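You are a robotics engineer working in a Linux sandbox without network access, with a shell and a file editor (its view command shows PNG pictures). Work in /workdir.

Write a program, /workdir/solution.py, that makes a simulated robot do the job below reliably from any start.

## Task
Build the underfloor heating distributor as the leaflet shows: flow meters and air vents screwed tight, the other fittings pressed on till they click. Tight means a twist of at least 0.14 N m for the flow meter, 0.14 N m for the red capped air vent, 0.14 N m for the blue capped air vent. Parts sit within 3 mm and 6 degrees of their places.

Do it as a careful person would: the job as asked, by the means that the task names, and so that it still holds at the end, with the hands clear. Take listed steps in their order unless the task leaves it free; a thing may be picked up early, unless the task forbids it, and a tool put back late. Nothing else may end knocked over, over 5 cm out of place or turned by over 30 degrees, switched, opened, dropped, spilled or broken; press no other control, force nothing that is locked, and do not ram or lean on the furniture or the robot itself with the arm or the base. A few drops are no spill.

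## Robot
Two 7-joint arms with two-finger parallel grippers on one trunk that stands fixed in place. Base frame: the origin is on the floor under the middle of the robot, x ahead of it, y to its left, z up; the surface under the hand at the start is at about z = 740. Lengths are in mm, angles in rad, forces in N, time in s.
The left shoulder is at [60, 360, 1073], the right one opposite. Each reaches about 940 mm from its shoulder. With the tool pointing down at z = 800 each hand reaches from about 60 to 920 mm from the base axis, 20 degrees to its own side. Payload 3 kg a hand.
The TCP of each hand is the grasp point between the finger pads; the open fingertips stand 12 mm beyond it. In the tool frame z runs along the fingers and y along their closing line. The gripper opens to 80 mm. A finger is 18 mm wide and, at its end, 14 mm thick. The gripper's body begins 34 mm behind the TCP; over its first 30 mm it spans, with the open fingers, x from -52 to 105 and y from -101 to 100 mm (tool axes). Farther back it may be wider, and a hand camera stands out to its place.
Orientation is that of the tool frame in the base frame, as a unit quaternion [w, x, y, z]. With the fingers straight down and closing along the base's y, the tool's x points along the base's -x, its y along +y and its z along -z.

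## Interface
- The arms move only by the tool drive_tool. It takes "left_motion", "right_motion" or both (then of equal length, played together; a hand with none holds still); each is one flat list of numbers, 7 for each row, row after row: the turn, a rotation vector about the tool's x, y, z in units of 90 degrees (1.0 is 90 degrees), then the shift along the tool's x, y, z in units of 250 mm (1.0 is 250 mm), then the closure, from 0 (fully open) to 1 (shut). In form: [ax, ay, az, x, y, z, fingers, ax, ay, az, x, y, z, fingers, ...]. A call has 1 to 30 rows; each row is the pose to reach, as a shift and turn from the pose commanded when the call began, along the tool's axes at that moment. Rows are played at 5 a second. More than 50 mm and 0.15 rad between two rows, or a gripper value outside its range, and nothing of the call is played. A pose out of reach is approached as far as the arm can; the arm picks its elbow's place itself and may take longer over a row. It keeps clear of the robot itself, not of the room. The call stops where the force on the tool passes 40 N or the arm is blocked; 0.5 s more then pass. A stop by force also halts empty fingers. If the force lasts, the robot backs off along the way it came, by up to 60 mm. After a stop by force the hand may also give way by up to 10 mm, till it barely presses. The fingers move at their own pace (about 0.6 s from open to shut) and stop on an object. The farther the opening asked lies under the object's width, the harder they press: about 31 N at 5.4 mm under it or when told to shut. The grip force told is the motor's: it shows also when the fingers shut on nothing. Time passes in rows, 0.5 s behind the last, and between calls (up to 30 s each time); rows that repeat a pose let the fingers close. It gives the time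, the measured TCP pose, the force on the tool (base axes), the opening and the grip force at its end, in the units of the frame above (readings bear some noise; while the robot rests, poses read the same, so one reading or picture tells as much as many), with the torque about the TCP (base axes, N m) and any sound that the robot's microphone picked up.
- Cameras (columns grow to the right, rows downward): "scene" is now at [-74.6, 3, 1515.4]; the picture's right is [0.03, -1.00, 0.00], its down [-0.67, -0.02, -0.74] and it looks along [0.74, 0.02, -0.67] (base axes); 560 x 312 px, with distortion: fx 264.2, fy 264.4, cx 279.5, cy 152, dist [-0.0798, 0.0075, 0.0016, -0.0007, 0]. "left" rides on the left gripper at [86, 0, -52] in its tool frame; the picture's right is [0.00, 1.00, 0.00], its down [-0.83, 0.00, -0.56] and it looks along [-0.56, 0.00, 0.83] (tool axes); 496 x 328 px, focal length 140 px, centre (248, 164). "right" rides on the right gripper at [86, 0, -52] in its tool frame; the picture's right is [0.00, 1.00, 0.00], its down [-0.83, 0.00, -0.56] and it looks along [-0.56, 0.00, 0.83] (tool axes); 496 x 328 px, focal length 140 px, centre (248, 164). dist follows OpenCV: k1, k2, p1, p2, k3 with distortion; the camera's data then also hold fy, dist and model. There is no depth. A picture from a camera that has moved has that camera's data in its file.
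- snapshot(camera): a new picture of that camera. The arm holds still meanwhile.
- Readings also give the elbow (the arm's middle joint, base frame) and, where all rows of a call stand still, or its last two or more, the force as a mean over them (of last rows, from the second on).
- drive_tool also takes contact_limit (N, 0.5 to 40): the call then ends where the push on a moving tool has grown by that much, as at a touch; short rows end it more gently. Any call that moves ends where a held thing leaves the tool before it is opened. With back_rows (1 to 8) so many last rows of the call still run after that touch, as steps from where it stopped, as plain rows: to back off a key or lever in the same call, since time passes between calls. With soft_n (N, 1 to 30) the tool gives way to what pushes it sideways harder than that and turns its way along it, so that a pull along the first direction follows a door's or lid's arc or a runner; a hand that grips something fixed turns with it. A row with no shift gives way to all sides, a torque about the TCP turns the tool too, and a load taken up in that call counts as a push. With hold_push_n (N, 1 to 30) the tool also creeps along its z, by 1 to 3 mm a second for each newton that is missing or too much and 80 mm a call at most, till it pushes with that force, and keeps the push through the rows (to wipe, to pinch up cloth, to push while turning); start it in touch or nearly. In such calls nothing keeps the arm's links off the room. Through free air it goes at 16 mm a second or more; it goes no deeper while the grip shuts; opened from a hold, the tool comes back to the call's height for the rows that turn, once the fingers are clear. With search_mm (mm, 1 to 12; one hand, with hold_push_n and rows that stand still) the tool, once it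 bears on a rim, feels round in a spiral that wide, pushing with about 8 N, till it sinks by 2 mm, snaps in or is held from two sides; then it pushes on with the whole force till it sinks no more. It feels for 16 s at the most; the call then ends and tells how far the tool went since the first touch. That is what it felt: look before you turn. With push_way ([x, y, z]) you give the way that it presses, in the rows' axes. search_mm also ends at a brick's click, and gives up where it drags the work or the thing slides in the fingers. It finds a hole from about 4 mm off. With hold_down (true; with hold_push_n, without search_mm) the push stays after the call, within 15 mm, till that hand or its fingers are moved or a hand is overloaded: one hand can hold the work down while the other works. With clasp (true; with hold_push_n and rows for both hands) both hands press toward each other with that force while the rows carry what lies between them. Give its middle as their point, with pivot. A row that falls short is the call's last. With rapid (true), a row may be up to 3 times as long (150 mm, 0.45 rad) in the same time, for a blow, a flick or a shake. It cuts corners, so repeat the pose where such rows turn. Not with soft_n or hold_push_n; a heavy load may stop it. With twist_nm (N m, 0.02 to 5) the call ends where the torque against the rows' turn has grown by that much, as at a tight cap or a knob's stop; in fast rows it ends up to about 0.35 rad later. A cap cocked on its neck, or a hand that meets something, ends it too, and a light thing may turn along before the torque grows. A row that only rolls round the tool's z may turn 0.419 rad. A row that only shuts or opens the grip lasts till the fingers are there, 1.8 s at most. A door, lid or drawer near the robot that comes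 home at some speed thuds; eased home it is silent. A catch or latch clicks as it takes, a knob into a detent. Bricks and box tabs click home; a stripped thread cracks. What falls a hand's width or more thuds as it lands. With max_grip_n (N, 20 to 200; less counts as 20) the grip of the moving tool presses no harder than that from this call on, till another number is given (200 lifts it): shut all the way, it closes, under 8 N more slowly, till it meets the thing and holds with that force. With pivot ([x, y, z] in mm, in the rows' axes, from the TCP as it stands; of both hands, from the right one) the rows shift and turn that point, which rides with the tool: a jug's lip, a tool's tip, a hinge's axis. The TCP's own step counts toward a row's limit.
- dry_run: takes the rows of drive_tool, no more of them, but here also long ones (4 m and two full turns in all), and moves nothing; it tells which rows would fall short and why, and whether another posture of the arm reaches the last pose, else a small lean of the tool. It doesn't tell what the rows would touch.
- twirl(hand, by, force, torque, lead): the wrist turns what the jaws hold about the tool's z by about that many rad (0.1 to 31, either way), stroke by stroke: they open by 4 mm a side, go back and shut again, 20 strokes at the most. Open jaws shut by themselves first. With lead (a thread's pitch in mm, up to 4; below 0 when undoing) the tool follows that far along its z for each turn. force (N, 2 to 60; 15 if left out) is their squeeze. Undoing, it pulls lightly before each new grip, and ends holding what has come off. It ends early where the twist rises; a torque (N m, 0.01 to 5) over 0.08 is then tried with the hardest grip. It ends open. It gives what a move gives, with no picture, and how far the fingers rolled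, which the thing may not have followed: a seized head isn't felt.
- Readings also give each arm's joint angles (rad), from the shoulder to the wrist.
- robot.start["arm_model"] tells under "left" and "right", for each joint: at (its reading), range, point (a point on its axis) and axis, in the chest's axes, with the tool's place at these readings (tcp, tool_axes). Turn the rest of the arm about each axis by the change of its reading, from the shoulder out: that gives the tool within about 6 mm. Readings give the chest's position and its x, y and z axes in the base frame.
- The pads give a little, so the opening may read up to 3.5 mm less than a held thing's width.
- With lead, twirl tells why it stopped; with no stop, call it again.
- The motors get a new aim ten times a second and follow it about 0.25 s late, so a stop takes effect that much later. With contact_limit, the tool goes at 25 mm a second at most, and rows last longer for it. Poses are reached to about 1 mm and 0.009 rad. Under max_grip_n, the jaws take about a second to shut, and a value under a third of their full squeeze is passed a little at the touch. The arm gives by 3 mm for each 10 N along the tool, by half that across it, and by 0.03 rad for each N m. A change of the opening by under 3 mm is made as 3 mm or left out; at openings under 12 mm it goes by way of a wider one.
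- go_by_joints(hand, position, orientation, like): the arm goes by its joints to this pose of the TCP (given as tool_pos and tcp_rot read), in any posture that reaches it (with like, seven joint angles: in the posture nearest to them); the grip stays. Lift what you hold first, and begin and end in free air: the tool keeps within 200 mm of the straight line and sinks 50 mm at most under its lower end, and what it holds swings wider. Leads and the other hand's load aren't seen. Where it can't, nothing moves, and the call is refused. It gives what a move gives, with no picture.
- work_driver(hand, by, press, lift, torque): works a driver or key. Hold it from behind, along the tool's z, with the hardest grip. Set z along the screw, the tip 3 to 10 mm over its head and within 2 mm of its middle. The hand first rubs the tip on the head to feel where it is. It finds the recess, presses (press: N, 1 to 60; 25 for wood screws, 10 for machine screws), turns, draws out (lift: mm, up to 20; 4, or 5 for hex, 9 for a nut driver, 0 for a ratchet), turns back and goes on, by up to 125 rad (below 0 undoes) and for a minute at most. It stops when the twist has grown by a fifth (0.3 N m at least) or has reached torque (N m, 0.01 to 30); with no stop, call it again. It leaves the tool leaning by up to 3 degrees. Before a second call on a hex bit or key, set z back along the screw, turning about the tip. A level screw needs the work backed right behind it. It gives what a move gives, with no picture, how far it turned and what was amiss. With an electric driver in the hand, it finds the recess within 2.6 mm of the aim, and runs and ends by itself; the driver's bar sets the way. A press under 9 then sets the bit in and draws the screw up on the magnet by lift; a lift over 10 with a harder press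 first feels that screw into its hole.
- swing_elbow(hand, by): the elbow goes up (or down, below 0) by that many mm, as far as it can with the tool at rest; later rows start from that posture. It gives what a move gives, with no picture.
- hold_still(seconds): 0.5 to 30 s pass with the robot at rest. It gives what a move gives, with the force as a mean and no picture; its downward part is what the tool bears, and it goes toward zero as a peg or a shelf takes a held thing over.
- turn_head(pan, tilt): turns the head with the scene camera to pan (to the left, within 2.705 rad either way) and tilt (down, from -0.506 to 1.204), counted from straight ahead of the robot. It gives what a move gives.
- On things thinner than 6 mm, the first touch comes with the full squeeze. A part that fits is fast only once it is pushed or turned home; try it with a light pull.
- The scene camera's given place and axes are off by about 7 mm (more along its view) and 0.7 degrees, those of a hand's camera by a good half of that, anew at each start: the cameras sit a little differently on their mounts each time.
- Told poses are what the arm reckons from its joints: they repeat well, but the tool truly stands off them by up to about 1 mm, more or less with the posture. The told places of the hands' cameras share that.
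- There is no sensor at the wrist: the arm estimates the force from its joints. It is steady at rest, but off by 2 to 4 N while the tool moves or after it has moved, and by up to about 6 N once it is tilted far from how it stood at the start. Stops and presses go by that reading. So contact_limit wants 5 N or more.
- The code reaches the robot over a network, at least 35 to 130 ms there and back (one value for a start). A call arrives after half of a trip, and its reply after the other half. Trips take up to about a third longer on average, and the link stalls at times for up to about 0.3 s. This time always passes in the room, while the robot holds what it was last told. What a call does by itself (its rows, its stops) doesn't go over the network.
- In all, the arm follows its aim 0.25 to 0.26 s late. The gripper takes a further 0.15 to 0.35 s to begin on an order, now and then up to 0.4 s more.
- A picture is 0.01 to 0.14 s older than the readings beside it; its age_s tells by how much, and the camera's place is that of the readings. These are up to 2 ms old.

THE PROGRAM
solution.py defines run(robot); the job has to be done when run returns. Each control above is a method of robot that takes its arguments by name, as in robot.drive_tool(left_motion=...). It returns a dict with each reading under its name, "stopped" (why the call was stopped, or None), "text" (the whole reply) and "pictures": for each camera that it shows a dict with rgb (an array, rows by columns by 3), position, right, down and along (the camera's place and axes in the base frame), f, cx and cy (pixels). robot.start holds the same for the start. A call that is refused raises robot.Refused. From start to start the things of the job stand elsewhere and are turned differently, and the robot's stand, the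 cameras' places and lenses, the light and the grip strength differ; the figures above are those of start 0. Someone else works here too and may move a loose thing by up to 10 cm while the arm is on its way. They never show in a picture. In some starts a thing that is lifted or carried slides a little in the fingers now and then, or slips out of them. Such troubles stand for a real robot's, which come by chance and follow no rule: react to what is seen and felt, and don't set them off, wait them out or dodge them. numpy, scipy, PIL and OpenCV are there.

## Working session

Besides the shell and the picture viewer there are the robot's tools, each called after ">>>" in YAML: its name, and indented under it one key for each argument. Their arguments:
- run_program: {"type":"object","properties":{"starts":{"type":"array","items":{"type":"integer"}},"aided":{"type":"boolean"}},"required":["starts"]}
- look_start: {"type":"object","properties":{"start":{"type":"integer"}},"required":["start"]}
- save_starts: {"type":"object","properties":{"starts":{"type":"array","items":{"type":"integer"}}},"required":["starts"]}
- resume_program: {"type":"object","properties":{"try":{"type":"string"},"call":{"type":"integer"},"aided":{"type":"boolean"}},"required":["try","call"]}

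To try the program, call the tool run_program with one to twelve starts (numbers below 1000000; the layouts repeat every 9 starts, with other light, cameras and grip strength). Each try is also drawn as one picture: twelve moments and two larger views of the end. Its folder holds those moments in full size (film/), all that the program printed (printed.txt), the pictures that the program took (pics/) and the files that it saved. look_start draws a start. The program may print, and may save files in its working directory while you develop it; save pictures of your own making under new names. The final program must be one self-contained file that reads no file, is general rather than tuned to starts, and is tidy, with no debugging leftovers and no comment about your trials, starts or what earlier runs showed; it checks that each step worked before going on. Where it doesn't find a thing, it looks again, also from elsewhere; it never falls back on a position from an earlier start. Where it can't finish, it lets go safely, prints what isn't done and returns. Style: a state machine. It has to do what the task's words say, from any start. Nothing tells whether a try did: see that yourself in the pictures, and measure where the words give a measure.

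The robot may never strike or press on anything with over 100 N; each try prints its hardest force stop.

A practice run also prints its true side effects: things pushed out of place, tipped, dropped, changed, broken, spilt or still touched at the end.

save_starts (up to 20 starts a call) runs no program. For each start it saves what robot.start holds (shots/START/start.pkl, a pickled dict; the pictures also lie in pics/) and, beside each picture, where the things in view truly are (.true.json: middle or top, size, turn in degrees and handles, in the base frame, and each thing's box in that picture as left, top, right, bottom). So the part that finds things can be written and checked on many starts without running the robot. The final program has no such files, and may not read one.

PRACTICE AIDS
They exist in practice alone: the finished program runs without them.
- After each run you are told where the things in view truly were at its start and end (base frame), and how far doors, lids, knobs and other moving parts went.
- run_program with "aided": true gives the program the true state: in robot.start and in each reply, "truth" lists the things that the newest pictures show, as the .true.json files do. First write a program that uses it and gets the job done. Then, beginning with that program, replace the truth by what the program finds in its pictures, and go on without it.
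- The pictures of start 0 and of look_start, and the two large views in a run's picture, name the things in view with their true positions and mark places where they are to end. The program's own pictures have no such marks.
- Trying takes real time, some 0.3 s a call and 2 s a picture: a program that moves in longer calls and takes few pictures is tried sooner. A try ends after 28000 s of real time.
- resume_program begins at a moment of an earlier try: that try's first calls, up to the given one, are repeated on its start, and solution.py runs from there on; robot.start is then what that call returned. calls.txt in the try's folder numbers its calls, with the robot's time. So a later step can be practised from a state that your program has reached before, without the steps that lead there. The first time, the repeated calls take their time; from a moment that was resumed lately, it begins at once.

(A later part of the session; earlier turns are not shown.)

View /workdir/v/a.png

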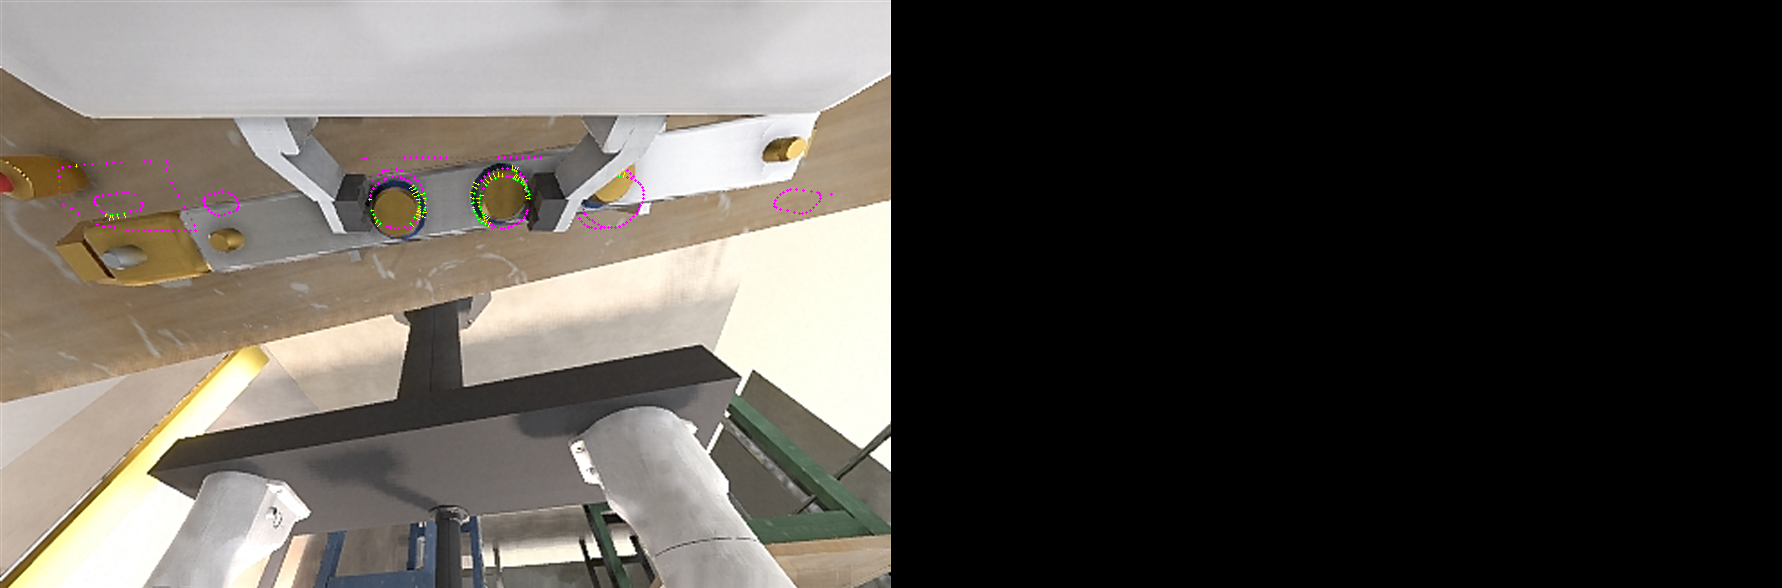

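```bash
cd /workdir/dev; wc -l src/*.py; ls; cat src/00_head.py
```

```text
  112 src/00_head.py
  203 src/10_shapes.py
  168 src/20_camera.py
  184 src/30_fit.py
  233 src/35_world.py
  391 src/40_plan.py
  131 src/50_hand.py
  555 src/60_machine.py
 1977 total
bad1.pk
bad2.pk
barp.pk
bars.py
barset.py
build.sh
cal0.py
cal5.pkl
cal_run5.pkl
clamp_px.pk
colours.pk
crop.py
debug.py
dims.py
e1.py
e10.py
e11.py
e12.py
e2.py
e20.py
e21.py
e22.py
e23.py
e24.py
e3.py
e4.py
e5.py
e6.py
e7.py
e8.py
e9.py
ed.py
geo.py
h1.py
h2.py
h3.py
h4.py
h5.py
h6.py
lg.py
lib0.py
lib1.py
lib2.py
load.py
mkres.py
nominal.pk
o0.txt
o1.txt
offs.py
pix.npy
pk.py
proto.py
protolib.py
res.py
rises.py
screws.py
sets.py
show.py
slips.py
src
src_026
src_027
src_028
src_029
src_031
src_033
src_038
src_040
src_041
t1.py
t10.py
t11.py
t12.py
t13.py
t14.py
t15.py
t16.py
t17.py
t18.py
t19.py
t2.py
t20.py
t21.py
t22.py
t23.py
t24.py
t25.py
t26.py
t27.py
t28.py
t29.py
t3.py
t30.py
t31.py
t32.py
t33.py
t34.py
t35.py
t36.py
t37.py
t38.py
t39.py
t4.py
t40.py
t41.py
t42.py
t43.py
t44.py
t45.py
t46.py
t47.py
t48.py
t49.py
t5.py
t50.py
t51.py
t52.py
t53.py
t54.py
t55.py
t56.py
t57.py
t58.py
t59.py
t6.py
t60.py
t61.py
t62.py
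t7.py
t8.py
t9.py
"""Builds the underfloor heating distributor in the order of its leaflet.

Lengths are in mm, angles in degrees unless noted, and places are in the robot's base frame.
"""
import re
from copy import copy
from dataclasses import dataclass
from enum import Enum
from functools import cached_property, lru_cache, partial
from itertools import product

import cv2
import numpy as np
from scipy.optimize import least_squares
from scipy.spatial.transform import Rotation

# ---------------------------------------------------------------- geometry

UP = np.array([0.0, 0.0, 1.0])
DOWN = np.diag([-1.0, 1.0, -1.0])       # fingers down, closing along the base's y
SIGN = {"left": 1, "right": -1}


def vec(*values):
    return np.array(values, float)


def unit(vectors):
    return vectors / np.linalg.norm(vectors, axis=-1, keepdims=True)


def turn(axes, angles):
    return Rotation.from_euler(axes, angles, degrees=True).as_matrix()


def tool(yaw, lean=0.0, roll=0.0):
    """Orientation of a tool that points down, rolled, leaning forward and then yawed."""
    return turn("ZYX", [yaw, -lean, roll]) @ DOWN


def heading(rots):
    """The yaw of tools: where their cameras look."""
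    return np.degrees(np.arctan2(-rots[..., 1, 0], -rots[..., 0, 0]))


def about(axes):
    """Turns about these axes, by as many degrees as they are long."""
    return Rotation.from_rotvec(axes, degrees=True).as_matrix()


def between(rot, other):
    return float(np.degrees(Rotation.from_matrix(rot.T @ other).magnitude()))


def swing(start, goal):
    """The least turn that takes one direction into another."""
    axis = np.cross(start, goal)
    return about(unit(axis + 1e-12) * np.degrees(np.arctan2(np.linalg.norm(axis), start @ goal)))


def wrap(angle, period=360.0):
    return (angle + period / 2) % period - period / 2


def ramp(values, zero, one):
    return np.clip((values - zero) / (one - zero), 0, 1)


def flat(point):
    return vec(point[0], point[1], 0.0)


def apart(a, b):
    return float(np.hypot(a[0] - b[0], a[1] - b[1]))


class Pose:
    def __init__(self, pos, rot):
        self.pos, self.rot = pos, rot

    def __matmul__(self, other):
        return Pose(self.place(other.pos), self.rot @ other.rot)

    @property
    def tilt(self):
        return float(np.degrees(np.arccos(np.clip(self.rot[2, 2], -1, 1))))

    @property
    def yaw(self):
        return float(np.degrees(np.arctan2(self.rot[1, 0], self.rot[0, 0])))

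    def place(self, points):
        return self.pos + points @ self.rot.T

    def inverse(self):
        return Pose(-self.pos @ self.rot, self.rot.T)

    def shifted(self, shift):
        return Pose(self.pos + shift, self.rot)

    def turned(self, rot, pivot):
        return Pose(pivot + rot @ (self.pos - pivot), rot @ self.rot)

    def near(self, other, way, angle):
        return np.linalg.norm(self.pos - other.pos) < way and between(self.rot, other.rot) < angle

    def at_height(self, z):
        return Pose(flat(self.pos) + z * UP, self.rot)


class Trouble(Exception):
    """A step did not go as planned."""
```

```bash
cd /workdir/dev; cat src/40_plan.py
```

```text
# ---------------------------------------------------------------- planning grips and routes

PAD, FINGERTIP = 3.5, 12.0              # from the TCP along the fingers to the pads' middle, and to their end
HUB, WRIST_RADIUS = 207.0, 60           # from the TCP back to the wrist; how thick that is
SPIN_STEP = 15
SPINS = np.arange(-180, 180, SPIN_STEP)
SPARE = 14.0                            # how much wider than a part the fingers open to take it
BAR_OPENING, BAR_GRIP, ROCKING = 62.0, 25.0, 12.0
BAR_DEPTHS, BAR_LEANS = (4, 2, 0), (-10, -16, -22)
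SAG = 6.0                               # how far a bar may tip between the pads on its way
PINCH, PINCH_GAP = 66.0, 4.0            # the width over two studs of a bar; how far off the bar the fingers come down


def box_points(low, high, step):
    axes = [np.linspace(a, b, int(np.ceil((b - a) / step)) + 1) for a, b in zip(low, high)]
    points = np.stack(np.meshgrid(*axes), -1).reshape(-1, 3)
    return points[((points == low) | (points == high)).any(1)]


@lru_cache
def gripper_points(opening):
    """Points on the fingers, body, plug, camera and wrist, in the tool's frame."""
    finger = box_points((-9, 0, -34), (9, 14, 12), 4.7)
    finger[:, 1] = opening / 2 + finger[:, 1] * (1 + ramp(finger[:, 2], 0, -26) * 12 / 14)
    return np.float32(np.vstack([
        finger, finger * [1, -1, 1],
        box_points((-20, -102, -50), (20, 102, -34), 9), box_points((-31, -102, -90), (31, 102, -50), 16),
        box_points((-52, -16, -81), (-20, 16, -44), 9), box_points((20, -14, -74), (110, 14, -42), 9),
        *(drum(55, (z, z - 30), GREY, sides=16).corners for z in (-110, -170, -230))]))


def shoulder(side):
    return vec(60, 360 * SIGN[side], 1073)


def wrist(side, pos, rot):
    """The wrist's middle at these tool poses; it lies off the tool's axis, toward the raised elbow."""
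    ahead = rot[..., 2]
    hub = pos - HUB * ahead
    forearm = unit(hub - shoulder(side)) - 0.5 * UP
    return hub - 88 * unit(forearm - np.sum(forearm * ahead, -1, keepdims=True) * ahead)


def arm_shortfall(terrain, side, pos, rot):
    """By how much tool poses would have to rise for the wrist to clear the things."""
    spine = [pos - way * rot[..., 2] for way in (150, 180, HUB, 240)]
    return terrain.shortfall(np.stack([*spine, wrist(side, pos, rot)], -2), WRIST_RADIUS)


def strain(side, pos, rot, table, leeway=0):
    """How awkward poses are for an arm: 0 if handy, infinite if they are out of its reach by over a leeway."""
    middle = wrist(side, pos, rot)
    stretch, back = np.linalg.norm(middle - shoulder(side), axis=-1), middle - pos
    twist = SIGN[side] * np.degrees(np.arctan2(np.sum(back * rot[..., 1], -1), np.sum(back * rot[..., 0], -1)))
    yaw = SIGN[side] * heading(rot)
    twist = yaw + wrap(twist - yaw)
    possible = (stretch < 716 + leeway) & (twist < 124) & (abs(yaw) < 166) & (middle[..., 2] > table + 100)
    cost = np.interp(stretch, (670, 705, 716, 724), (0, 1.4, 3, 12))
    cost += np.interp(abs(twist), (45, 100, 124), (0, 0.5, 3))
    return np.where(possible, cost + ramp(-SIGN[side] * pos[..., 1], 80, 220), np.inf)


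def ease(world, terrain, side, poses, opening):
    """How good each of an array of tool poses is: its room in mm, less its strain; -inf if it is impossible."""
    pos, rot = np.float32(poses.pos).reshape(-1, 3), np.float32(poses.rot).reshape(-1, 3, 3)
    strains, room = strain(side, pos, rot, world.table), np.full(len(pos), -np.inf)
    hopeful = np.flatnonzero(np.isfinite(strains) & (arm_shortfall(terrain, side, pos, rot) <= 0))
    cloud = gripper_points(opening)
    for margin, points in ((0, cloud[::9]), (1.5, cloud), (3, cloud), (5, cloud)):
        points = pos[hopeful, None] + points @ rot[hopeful].transpose(0, 2, 1)
        free = (points[..., 2] > world.table + 1 + margin / 3) & (points[..., 0] < world.board.pos[0] + WALL - margin)
        hopeful = hopeful[free.all(1) & (terrain.shortfall(points, margin) <= 0)]
        room[hopeful] = margin or -np.inf
    return (room - strains).reshape(poses.pos.shape[:-1])


def grip(spin, lean, point, shy=0.0):
    """The tool's pose in a part's frame, with the pads' middle at a point or a little short of it."""
    rot = tool(spin, lean)
    return Pose(point - (PAD + shy) * rot[:, 2], rot)


def combined(frames, grips):
    """The tool's poses for each grip on each frame, as one pose of arrays."""
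    (places, rots), (offsets, turns) = ((np.array([p.pos for p in poses]), np.array([p.rot for p in poses]))
                                        for poses in (frames, grips))
    return Pose(places + np.einsum("sij,gj->gsi", rots, offsets), np.einsum("sij,gjk->gsik", rots, turns))


def alike(pose, kind):
    """The frames in which a part looks the same."""
    if kind is KINDS["bar"]:
        return [pose]
    level = 0 if stands(pose) else np.degrees(np.arctan2(pose.rot[2, 1], pose.rot[2, 0]))
    return [Pose(pose.pos, pose.rot @ turn("z", spin)) for spin in (SPINS + level if kind.round else (0, 180))]


@dataclass
class Move:
    """One part's way in one hand, to its slot or to a free spot on the table."""
    side: str
    part: Thing
    grip: Pose              # the tool in the part's frame, as it closes
    place: Pose             # the tool where it lets go
    width: float
    rough: bool = False     # whether the part may turn as the fingers close
    slot: Slot = None
    score: float = 0.0
    stroke: tuple = (0, 0)  # where a stroke of screwing begins and ends, as spins from the place
    rolled: bool = False    # whether it takes a bar from its rest

    @property
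    def pick(self):
        return self.part @ self.grip


def release_opening(part, width):
    return width + (6.5 if part.name == "clamp" else 9.0)


class Takings:
    """Those of some grips with which a hand can take a part where it is."""

    def __init__(self, world, side, part, width, grips, rough=False):
        self.world, self.side, self.part, self.width, self.rough = world, side, part, width, rough
        picks = combined(alike(part, kind_of(part)), grips)
        scores = ease(world, world.terrain(), side, picks, width + SPARE)
        scores -= 0.03 * np.degrees(np.arccos(np.clip(-picks.rot[..., 2, 2], -1, 1)))
        scores -= np.linspace(0, 0.3, len(grips))[:, None]
        usable = np.flatnonzero(np.isfinite(scores).any(1))
        self.grips, self.scores = [grips[g] for g in usable], scores[usable]
        self.picks = Pose(picks.pos[usable], picks.rot[usable])

    def moves(self, frames, slot=None, promise=0.0):
        """The best moves into these frames; a promise tells what each frame is worth."""
        if not self.grips:
            return []
        world, part, picks, places = self.world, self.part, self.picks, combined(frames, self.grips)
        worth = ease(world, world.terrain(part), self.side, places, release_opening(part, self.width)) + promise
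        back = ahead = np.zeros(worth.shape)
        if slot and kind_of(part).screwed:          # the strokes need room to both sides
            back, ahead = (np.cumprod([np.roll(worth, way * k, 1) > 0.5 for k in range(1, 5)], 0).sum(0)
                           for way in (-1, 1))
            worth = np.where((ahead >= 2) & (back + ahead >= 3), worth + 0.6 * (back + ahead - 8), -np.inf)
        moves = []
        for g in np.flatnonzero(np.isfinite(worth).any(1)):
            scores = self.scores[g, :, None] + worth[g]
            scores -= 0.008 * abs(heading(picks.rot[g])[:, None] - heading(places.rot[g]))
            for i, j in zip(*np.unravel_index(np.argsort(-scores, None)[:6], scores.shape)):
                if np.isfinite(scores[i, j]):
                    moves.append(Move(self.side, part, part.inverse() @ Pose(picks.pos[g, i], picks.rot[g, i]),
                                      Pose(places.pos[g, j], places.rot[g, j]), self.width, self.rough, slot,
                                      scores[i, j], (SPIN_STEP * back[g, j], -SPIN_STEP * ahead[g, j])))
        return moves


def upright_grips(kind):
    if kind is KINDS["bar"]:
        return [grip(spin, lean, vec(0, BAR_GRIP, kind.heights[0])) for lean in BAR_LEANS for spin in (90, -90)]
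    return [grip(0, lean, height * UP) for height in kind.heights[:2] for lean in range(-30, 31, 5)]


def fitting_moves(world, slot, part):
    """The moves that take a standing part straight to a slot."""
    kind = kind_of(part)
    takings = [Takings(world, side, part, kind.width, upright_grips(kind)) for side in SIGN]
    moves = [move for taking in takings for move in taking.moves(alike(slot.seat, kind), slot)]
    for move in moves:
        move.score -= apart(part.pos, slot.seat.pos) / 100
    return moves


def fitters(world, slot):
    """The hands that can work at a slot."""
    kind = kind_of(slot)
    places = combined(alike(slot.seat, kind), [grip(0, lean, kind.heights[0] * UP) for lean in (0, 10, 20)])
    return [side for side in SIGN if np.isfinite(strain(side, places.pos, places.rot, world.table)).any()]


def pushing_pose(world, part, favoured):
    """The hand and its pose that best set the shut fingers on a seated part: flat, where that is in reach."""
    height, terrain, options = part.shape.corners[:, 2].max(), world.terrain(part), []
    for side, lean in product(SIGN, (0, 15)):
        poses = combined([part], [grip(spin, lean, (height + lean / 6) * UP, FINGERTIP - PAD) for spin in SPINS])
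        worths = ease(world, terrain, side, poses, 0)[:, 0] - 0.003 * abs(heading(poses.rot[:, 0])) - lean / 3
        best = worths.argmax()
        options.append((worths[best] + (side == favoured), side, Pose(poses.pos[best, 0], poses.rot[best, 0])))
    return max(options, key=lambda option: option[0])[1:]


def free_spots(world, part):
    """Places in front of the board from which a part can go on to its slot, nearest first."""
    slot = min((slot for slot in world.slots if slot.name == part.name and not slot.filled),
               key=lambda slot: apart(slot.seat.pos, part.pos))
    berths = [(other.middle, other.shape.radius + (55 if stands(other) else 110))
              for other in world.loose if other is not part]
    rows, reach = ((-255,), 150) if part.name in BARS else ((-175, -215, -255), 480)
    spots = [world.board.place(vec(x, y, 0)) for x in rows for y in range(-reach, reach + 1, 30)]
    spots = [spot for spot in spots
             if (apart(spot, part.pos) > 50 or not stands(part))
             and all(apart(spot, middle) > berth for middle, berth in berths)
             and any(strain(side, spot + 20 * UP, DOWN, world.table) < 0.5 for side in fitters(world, slot))]
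    chosen = []
    for spot in sorted(spots, key=lambda spot: apart(spot, part.middle) + 0.3 * apart(spot, slot.seat.pos)):
        if all(apart(spot, other) > 55 for other in chosen):
            chosen.append(spot)
    return chosen[:5]


def lying_at(part, spot, tilt, across):
    """The frames of a part that touches the table at a spot, tilted about the grip's closing line."""
    frames = []
    for yaw in SPINS:
        rot = turn("ZYZ", [yaw, tilt, -across])
        lowest = (part.shape.corners @ rot[2]).min()
        frames.append(Pose(spot - flat(rot @ part.shape.middle) - lowest * UP, rot))
    return frames


@lru_cache
def side_grips(kind, across):
    """Grips on the sides of a fallen part, with which it can be raised; a bar is pinched by two studs or outlets."""
    if kind is KINDS["bar"]:
        leans = np.arange(-90, 91, 5)
        gaps = PINCH_GAP + (FINGERTIP - PAD) * np.cos(np.radians(leans)) + 9 * abs(np.sin(np.radians(leans)))
        return [grip(spin, lean + flip, vec(0, STUDS[2] / 2, -gap if flip else BAR_TOP + gap))
                for flip in (0, 180) for spin in (0, 180) for lean, gap in zip(leans, gaps)]
    return [grip(spin, lean, height * UP, shy) for shy in (0, 5) for height in kind.heights
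            for spin in (across, across + 180) for lean in range(-180, 180, 5)]


def rough_grips(part, tilt, across, slant):
    """Grips across or along a part, give or take a slant, with which it can only be moved."""
    frame, ends = lying_at(part, 0 * UP, tilt, across)[0], np.ptp(part.shape.corners, axis=0)
    points = frame.place(part.shape.middle + np.outer((0, -0.3, 0.3), ends * (ends == ends.max())))
    return [frame.inverse() @ grip(spin, lean, flat(point) + max(point[2], 11 + abs(lean) / 12) * UP)
            for point in points for spin in SPINS[abs(wrap(SPINS, 90)) <= slant] for lean in (0, -15, 15, 30, 45)]


def prospects(world, part, spot, tilt, across, width):
    """For each yaw of a part that lies at a spot: how well it could be raised further."""
    kind, terrain = kind_of(part), world.terrain(part)
    grips, lower = side_grips(kind, across), max(rest for rest in kind.rests if rest < tilt - 50 or not rest)
    picks, places = (combined(lying_at(part, spot, angle, across), grips) for angle in (tilt, lower + kind.topple))
    return np.max([ease(world, terrain, side, picks, width + SPARE)
                   + ease(world, terrain, side, places, width + SPARE).max(1, keepdims=True) for side in SIGN], (0, 1))


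def aside_moves(world, part):
    """Sets of moves that take a part to a free spot and leave it as upright as they can, best set first."""
    kind, spots, lies, is_bar = kind_of(part), free_spots(world, part), nearest_rest(part), part.name in BARS
    across, width, terrain = 0, kind.width, world.terrain(part)
    if is_bar:
        across, width = 180 * (part.rot[2, 0] > 0), PINCH
    elif not kind.round and abs(part.rot[2, 1]) > 0.3:      # on its side, a clamp is raised by its ends
        across, width = 90, np.ptp(part.shape.corners[:, 0])

    def sets(takings, rest, tilt):
        for spot in spots if any(taking.grips for taking in takings) else ():
            promise = prospects(world, part, spot, rest, across, width) if rest else 0.0
            frames = lying_at(part, spot, tilt, across)
            points = np.array([frame.place(part.shape.frame) for frame in frames])
            room = (terrain.shortfall(points, 10) <= 0) & (points[..., 0].min(1) > EDGE + 30)
            yield [move for taking in takings for move in taking.moves(frames, None, np.where(room, promise, -np.inf))]

    grips = upright_grips(kind) if stands(part) and not is_bar else side_grips(kind, across)
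    square = [Takings(world, side, part, width, grips, is_bar) for side in SIGN]
    for rest in kind.rests:
        for tilt in rest + kind.topple * np.arange(3):
            if tilt == lies or tilt < lies - 30:
                yield from sets(square, rest, tilt)
    for slant in () if is_bar else (15, 45):
        grips = rough_grips(part, lies, across, slant)
        for span in (66, 48, 30):
            yield from sets([Takings(world, side, part, span, grips, True) for side in SIGN], lies, lies)


def hemmed_in(world, part):
    """Whether a part could be taken if there were no other loose parts around it."""
    bare = copy(world)
    bare.loose = [other for other in world.loose if other is part or other.name in BARS]
    return any(aside_moves(bare, part))


def bar_moves(world, slot, bar):
    """The moves that take a bar from its rest to its seat, each with the loose parts that are in its way.

    The rest is so far off that the tool has to reach it rolled back; the bar rolls with it as the grip shuts."""
    side = "left" if bar.pos[1] > world.board.pos[1] else "right"
    parts = [(part, Terrain([part])) for part in world.loose if part.name not in BARS]
    axis, options = vec(0, BAR_GRIP, BAR_TOP / 2), []
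    for depth, lean, roll in product(BAR_DEPTHS, BAR_LEANS, range(24, 43, 2)):
        level = grip(90 * SIGN[side], lean, axis)
        rolled = backed(level.turned(turn("y", -roll), axis).shifted(vec(-3, 0, 0)), -depth)
        move = Move(side, bar, rolled, slot.seat @ level, BAR_TOP, slot=slot, rolled=True)
        first = rocked(move.pick, ROCKING)
        strains = sum(strain(side, pose.pos, pose.rot, world.table, 8)
                      for pose in (first, move.pick, rocked(move.place, SAG)))
        if np.isfinite(strains):
            swept = [move.pick, *(backed(first, way) for way in (0, 20, 40, 60))]
            bars = [slot.seat, *(backed(move.pick, way) @ level.inverse() for way in (25, 50))]
            points = np.vstack([*(pose.place(gripper_points(BAR_OPENING)) for pose in swept),
                                *(pose.place(bar.shape.frame) for pose in bars)])
            blockers = [part for part, terrain in parts if terrain.shortfall(points, 5) > 0]
            move.score = 2 * depth - 10 * len(blockers) - roll / 4 - strains / 2
            options.append((move, blockers))
    return sorted(options, key=lambda option: -option[0].score)


def rocked(pose, angle):
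    """The tool turned about the closing line through the pads' middle."""
    return pose.turned(about(-angle * pose.rot[:, 1]), pose.place(PAD * UP))


def backed(pose, way):
    return pose.shifted(-way * pose.rot[:, 2])


def shut_in(world):
    """The loose parts that could not be taken any more once the distributor has grown around them."""
    built = [world.board, *world.rests, *(slot.part for slot in world.slots)]
    parts = []
    for part in world.loose:
        if part.name not in BARS and stands(part):
            kind = kind_of(part)
            step = min(k for k, slot in enumerate(world.slots[::-1]) if slot.name == part.name)
            terrain = Terrain([part, *built[:len(built) - step - 1]])
            picks = combined(alike(part, kind), upright_grips(kind))
            if max(ease(world, terrain, side, picks, kind.width + SPARE).max() for side in SIGN) < 1.6:
                parts.append(part)
    return parts


def waypoint(pose):
    """A tool's pose as x, y, z, its yaw, and its tilt about the base's x and y."""
    tilt = swing(-UP, pose.rot[:, 2])
    return np.r_[pose.pos, heading(tilt.T @ pose.rot), Rotation.from_matrix(tilt).as_rotvec(degrees=True)[:2]]


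def posed(row):
    return Pose(row[:3], about(flat(row[4:])) @ tool(row[3]))


def midway(start, goal):
    return posed((waypoint(start) + waypoint(goal)) / 2)


def stepped(poses, pace):
    """The rows of a motion through some poses."""
    waypoints = np.array([waypoint(pose) for pose in poses])
    steps = np.diff(waypoints, axis=0)
    costs = np.max([np.linalg.norm(steps[:, :3], axis=1) / pace, -steps[:, 2] / 15,
                    np.hypot(abs(steps[:, 3]), np.linalg.norm(steps[:, 4:], axis=1)) / 6.5], 0)
    total = np.r_[0, np.cumsum(costs + 1e-6)]
    marks = np.linspace(0, total[-1], int(np.ceil(total[-1])) + 1)[1:]
    return [posed(row) for row in np.transpose([np.interp(marks, total, column) for column in waypoints.T])]


def detour(board, start, goal):
    """The corners of a way round the distributor, for what falls in between its bars is beyond the fingers' reach."""
    (x, y, _), (goal_x, goal_y, _) = board.inverse().place(np.array([start, goal]))
    front, flank = -150, 260 if y > 20 else -215
    inward = goal_x > front and -215 < goal_y < 260
    corners = [(front, goal_y)] if inward else []
    if x > front and (inward or goal_y / flank < 1):
        corners = [(front, flank if y / flank > 1 else y), *corners]
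        if inward and abs(flank - goal_y) < goal_x - front:
            corners = [(goal_x, flank)]
    return [board.place(flat(corner)) for corner in corners]


def route(terrain, side, start, goal, cloud, floor, pace, margin, corners=()):
    """A way up, across and down toward a goal, as low as the floor and the margin over the things allow."""
    ends = np.array([waypoint(start), waypoint(goal)])
    track = np.array([start.pos, *corners, goal.pos])[:, :2]
    marks = np.r_[0, np.cumsum(np.linalg.norm(np.diff(track, axis=0), axis=1) + 1e-9)]
    rows = np.linspace(*ends, 120)
    rows[:, :2] = np.transpose([np.interp(np.linspace(0, marks[-1], len(rows)), marks, column) for column in track.T])
    line = [posed(row) for row in rows]
    points = np.array([pose.at_height(0).place(cloud) for pose in line])
    needed = np.maximum(terrain.shortfall(points, margin), floor - points[..., 2].min(1))
    rots = np.array([pose.rot for pose in line])
    needed = np.maximum(needed, rows[:, 2] + arm_shortfall(terrain, side, rows[:, :3], rots))
    needed[[0, -1]] = np.maximum(needed[[0, -1]], ends[:, 2])
    ridge = np.minimum(np.maximum.accumulate(needed), np.maximum.accumulate(needed[::-1])[::-1])
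    run = np.linspace(0, marks[-1] + np.linalg.norm(ends[1, 3:] - ends[0, 3:]), len(line))
    line = [pose.at_height(z) for pose, z in zip(line, (ridge - abs(run - run[:, None])).max(1))]
    rise = stepped([start, line[0]], pace)
    return rise + rise[-1:] + stepped(line, pace) + stepped([line[-1], goal.at_height(needed[-1])], pace)
```

```bash
cd /workdir/dev; cat src/50_hand.py
```

```text
# ---------------------------------------------------------------- the hands

CRUISE, LOW = 72.0, 10.0        # least height over the table of an empty gripper, and of a carried part
MARGIN = 17                     # kept from all things on the way
SLANT = 0.2                     # how far an arm gives way outward for each mm that it gives way upward


class Hand:
    def __init__(self, robot, side):
        self.robot, self.side = robot, side
        self.mount, self.tint = np.zeros(6), None               # of its camera
        self.asked, self.clicked = 80.0, False                  # the opening; whether a part was heard to go home
        self.part, self.hold, self.width = None, None, 0.0      # what it holds, and that thing's pose in the tool
        self.read(robot.start)

    def read(self, reply):
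        w, *xyz = reply[f"{self.side}_tcp_rot"]
        self.pose = Pose(vec(*reply[f"{self.side}_tool_pos"]), Rotation.from_quat([*xyz, w]).as_matrix())
        self.opening = reply[f"{self.side}_opening"]
        self.stopped, self.text = reply.get("stopped") or "", reply["text"]
        self.clicked = "snap" in self.text or self.clicked and "pop" not in self.text
        if self.part:
            self.part.put(self.pose @ self.hold)
            if self.lost_hold():
                raise Trouble(f"the {self.part.name} slipped out of the fingers")

    def rows(self, poses, openings):
        rows = []
        for pose, opening in zip(poses, openings):
            step = self.pose.inverse() @ pose
            rows += [*Rotation.from_matrix(step.rot).as_rotvec(degrees=True) / 90, *step.pos / 250, 1 - opening / 80]
        return {f"{self.side}_motion": [float(value) for value in rows]}

    def play(self, poses, openings=None, **options):
        """Moves through poses; tells whether it got to their end without a stop."""
        openings = np.broadcast_to(self.asked if openings is None else openings, len(poses))
        for first in range(0, len(poses), 30):
            part = slice(first, first + 30)
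            self.asked = openings[part][-1]
            self.read(self.robot.drive_tool(**self.rows(poses[part], openings[part]), **options))
            if self.stopped:
                return False
        return True

    def reach(self, poses, openings=None, **options):
        """Like play, for motions that are of no use where the arm falls short of their end."""
        ended = self.play(poses, openings, **options)
        if ended and self.cramped() and not self.pose.near(poses[-1], 4, 3):
            raise Trouble(f"the {self.side} arm falls short")
        return ended

    def cramped(self):
        return "out of reach" in self.text

    def unwind(self, height):
        """Rises to a height, and takes the arm from there back to the posture that it began in."""
        place, rot, angles = (self.robot.start[f"{self.side}_{key}"] for key in ("tool_pos", "tcp_rot", "joint angles"))
        goal = self.pose.at_height(height).shifted(vec(-30, 0, 0))
        for _ in range(3):
            self.play(stepped([self.pose, goal], 30)[:30])
            if self.pose.pos[2] > height - 30:
                self.read(self.robot.go_by_joints(hand=self.side, position=place, orientation=rot, like=angles))
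                break
            goal = midway(goal, Pose(goal.pos, DOWN))

    def lost_hold(self):
        return self.opening < self.width - 6 or "left the tool" in self.stopped

    def first_miss(self, poses):
        """The first of a series of poses that the arm would fall short of; None if it reaches them all."""
        try:
            text = self.robot.dry_run(**self.rows(poses, [self.asked] * len(poses)))["text"]
        except self.robot.Refused:
            return poses[-1]
        return poses[int(re.search(r"row (\d+)", text)[1]) - 1] if "short by" in text else None

    def jaws(self, opening, **options):
        self.play([self.pose] * 2, opening, **options)

    def let_go(self, opening):
        self.part = None
        self.jaws(min(opening, 80))

    def travel(self, world, goal, opening=None, backing=0.0):
        """Goes over all things toward a goal, if need be backing out first, and stops at the safe height above it."""
        opening, start = self.asked if opening is None else opening, backed(self.pose, backing)
        cloud, floor, pace, margin, corners = gripper_points(max(opening, self.asked)), CRUISE, 42, MARGIN, ()
        if self.part:
            cloud = np.vstack([gripper_points(self.width), self.hold.place(self.part.shape.frame)])
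            floor, pace = LOW, 28
            if self.part.name in BARS:
                floor = margin = 2 * MARGIN
            else:
                corners = detour(world.board, start.pos, goal.pos)
        poses = stepped([self.pose, start], pace) if backing else []
        poses += route(world.terrain(self.part), self.side, start, goal, cloud, world.table + floor, pace, margin,
                       corners)
        rising = [apart(pose.pos, self.pose.pos) < 0.01 and pose is not poses[-1] for pose in poses]
        if not self.reach(poses, np.where(np.cumprod(rising), self.asked, opening)):
            raise Trouble(f"the {self.side} hand was stopped on its way")

    def feel(self, goal, limit=8.0, slow=0.0, way=UP):
        """Lines up with a goal and goes to it against a way, for the last mm slowly; tells whether it touched."""
        distance = max((self.pose.pos - goal.pos) @ way, 0.0)
        slow = min(slow, distance)
        above, near = goal.shifted(distance * way), goal.shifted(slow * way)
        poses = stepped([self.pose, above], 10) + [above] + stepped([above, near], 15) + stepped([near, goal], 2)
        return not self.reach(poses, contact_limit=limit)

    def press(self, force):
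        """Pushes down with a force. Under load the arm gives way outward, so the push is aimed inward."""
        way = unit(UP + SLANT * unit(flat(self.pose.pos - shoulder(self.side))))
        self.feel(self.pose.shifted(-40 * way), force, slow=40, way=way)

    def look(self):
        picture = self.robot.snapshot(camera=self.side)["pictures"][self.side]
        fingers = [Thing("finger", self.pose @ Pose(vec(0, way * self.opening / 2, 0), np.diag([way, way, 1.0])))
                   for way in (1, -1)]
        return View(picture, self.mount, self.tint, fingers)

    def look_twice(self, world, goal, opening=None):
        """Views from beside a goal and from over it, which together tell heights."""
        across = unit(flat(goal.rot[:, 1]))
        across *= np.sign(across @ (shoulder(self.side) - goal.pos))
        views = []
        for pose in (goal.shifted(45 * across), goal):
            self.travel(world, pose, opening)
            views.append(self.look())
        return views
```

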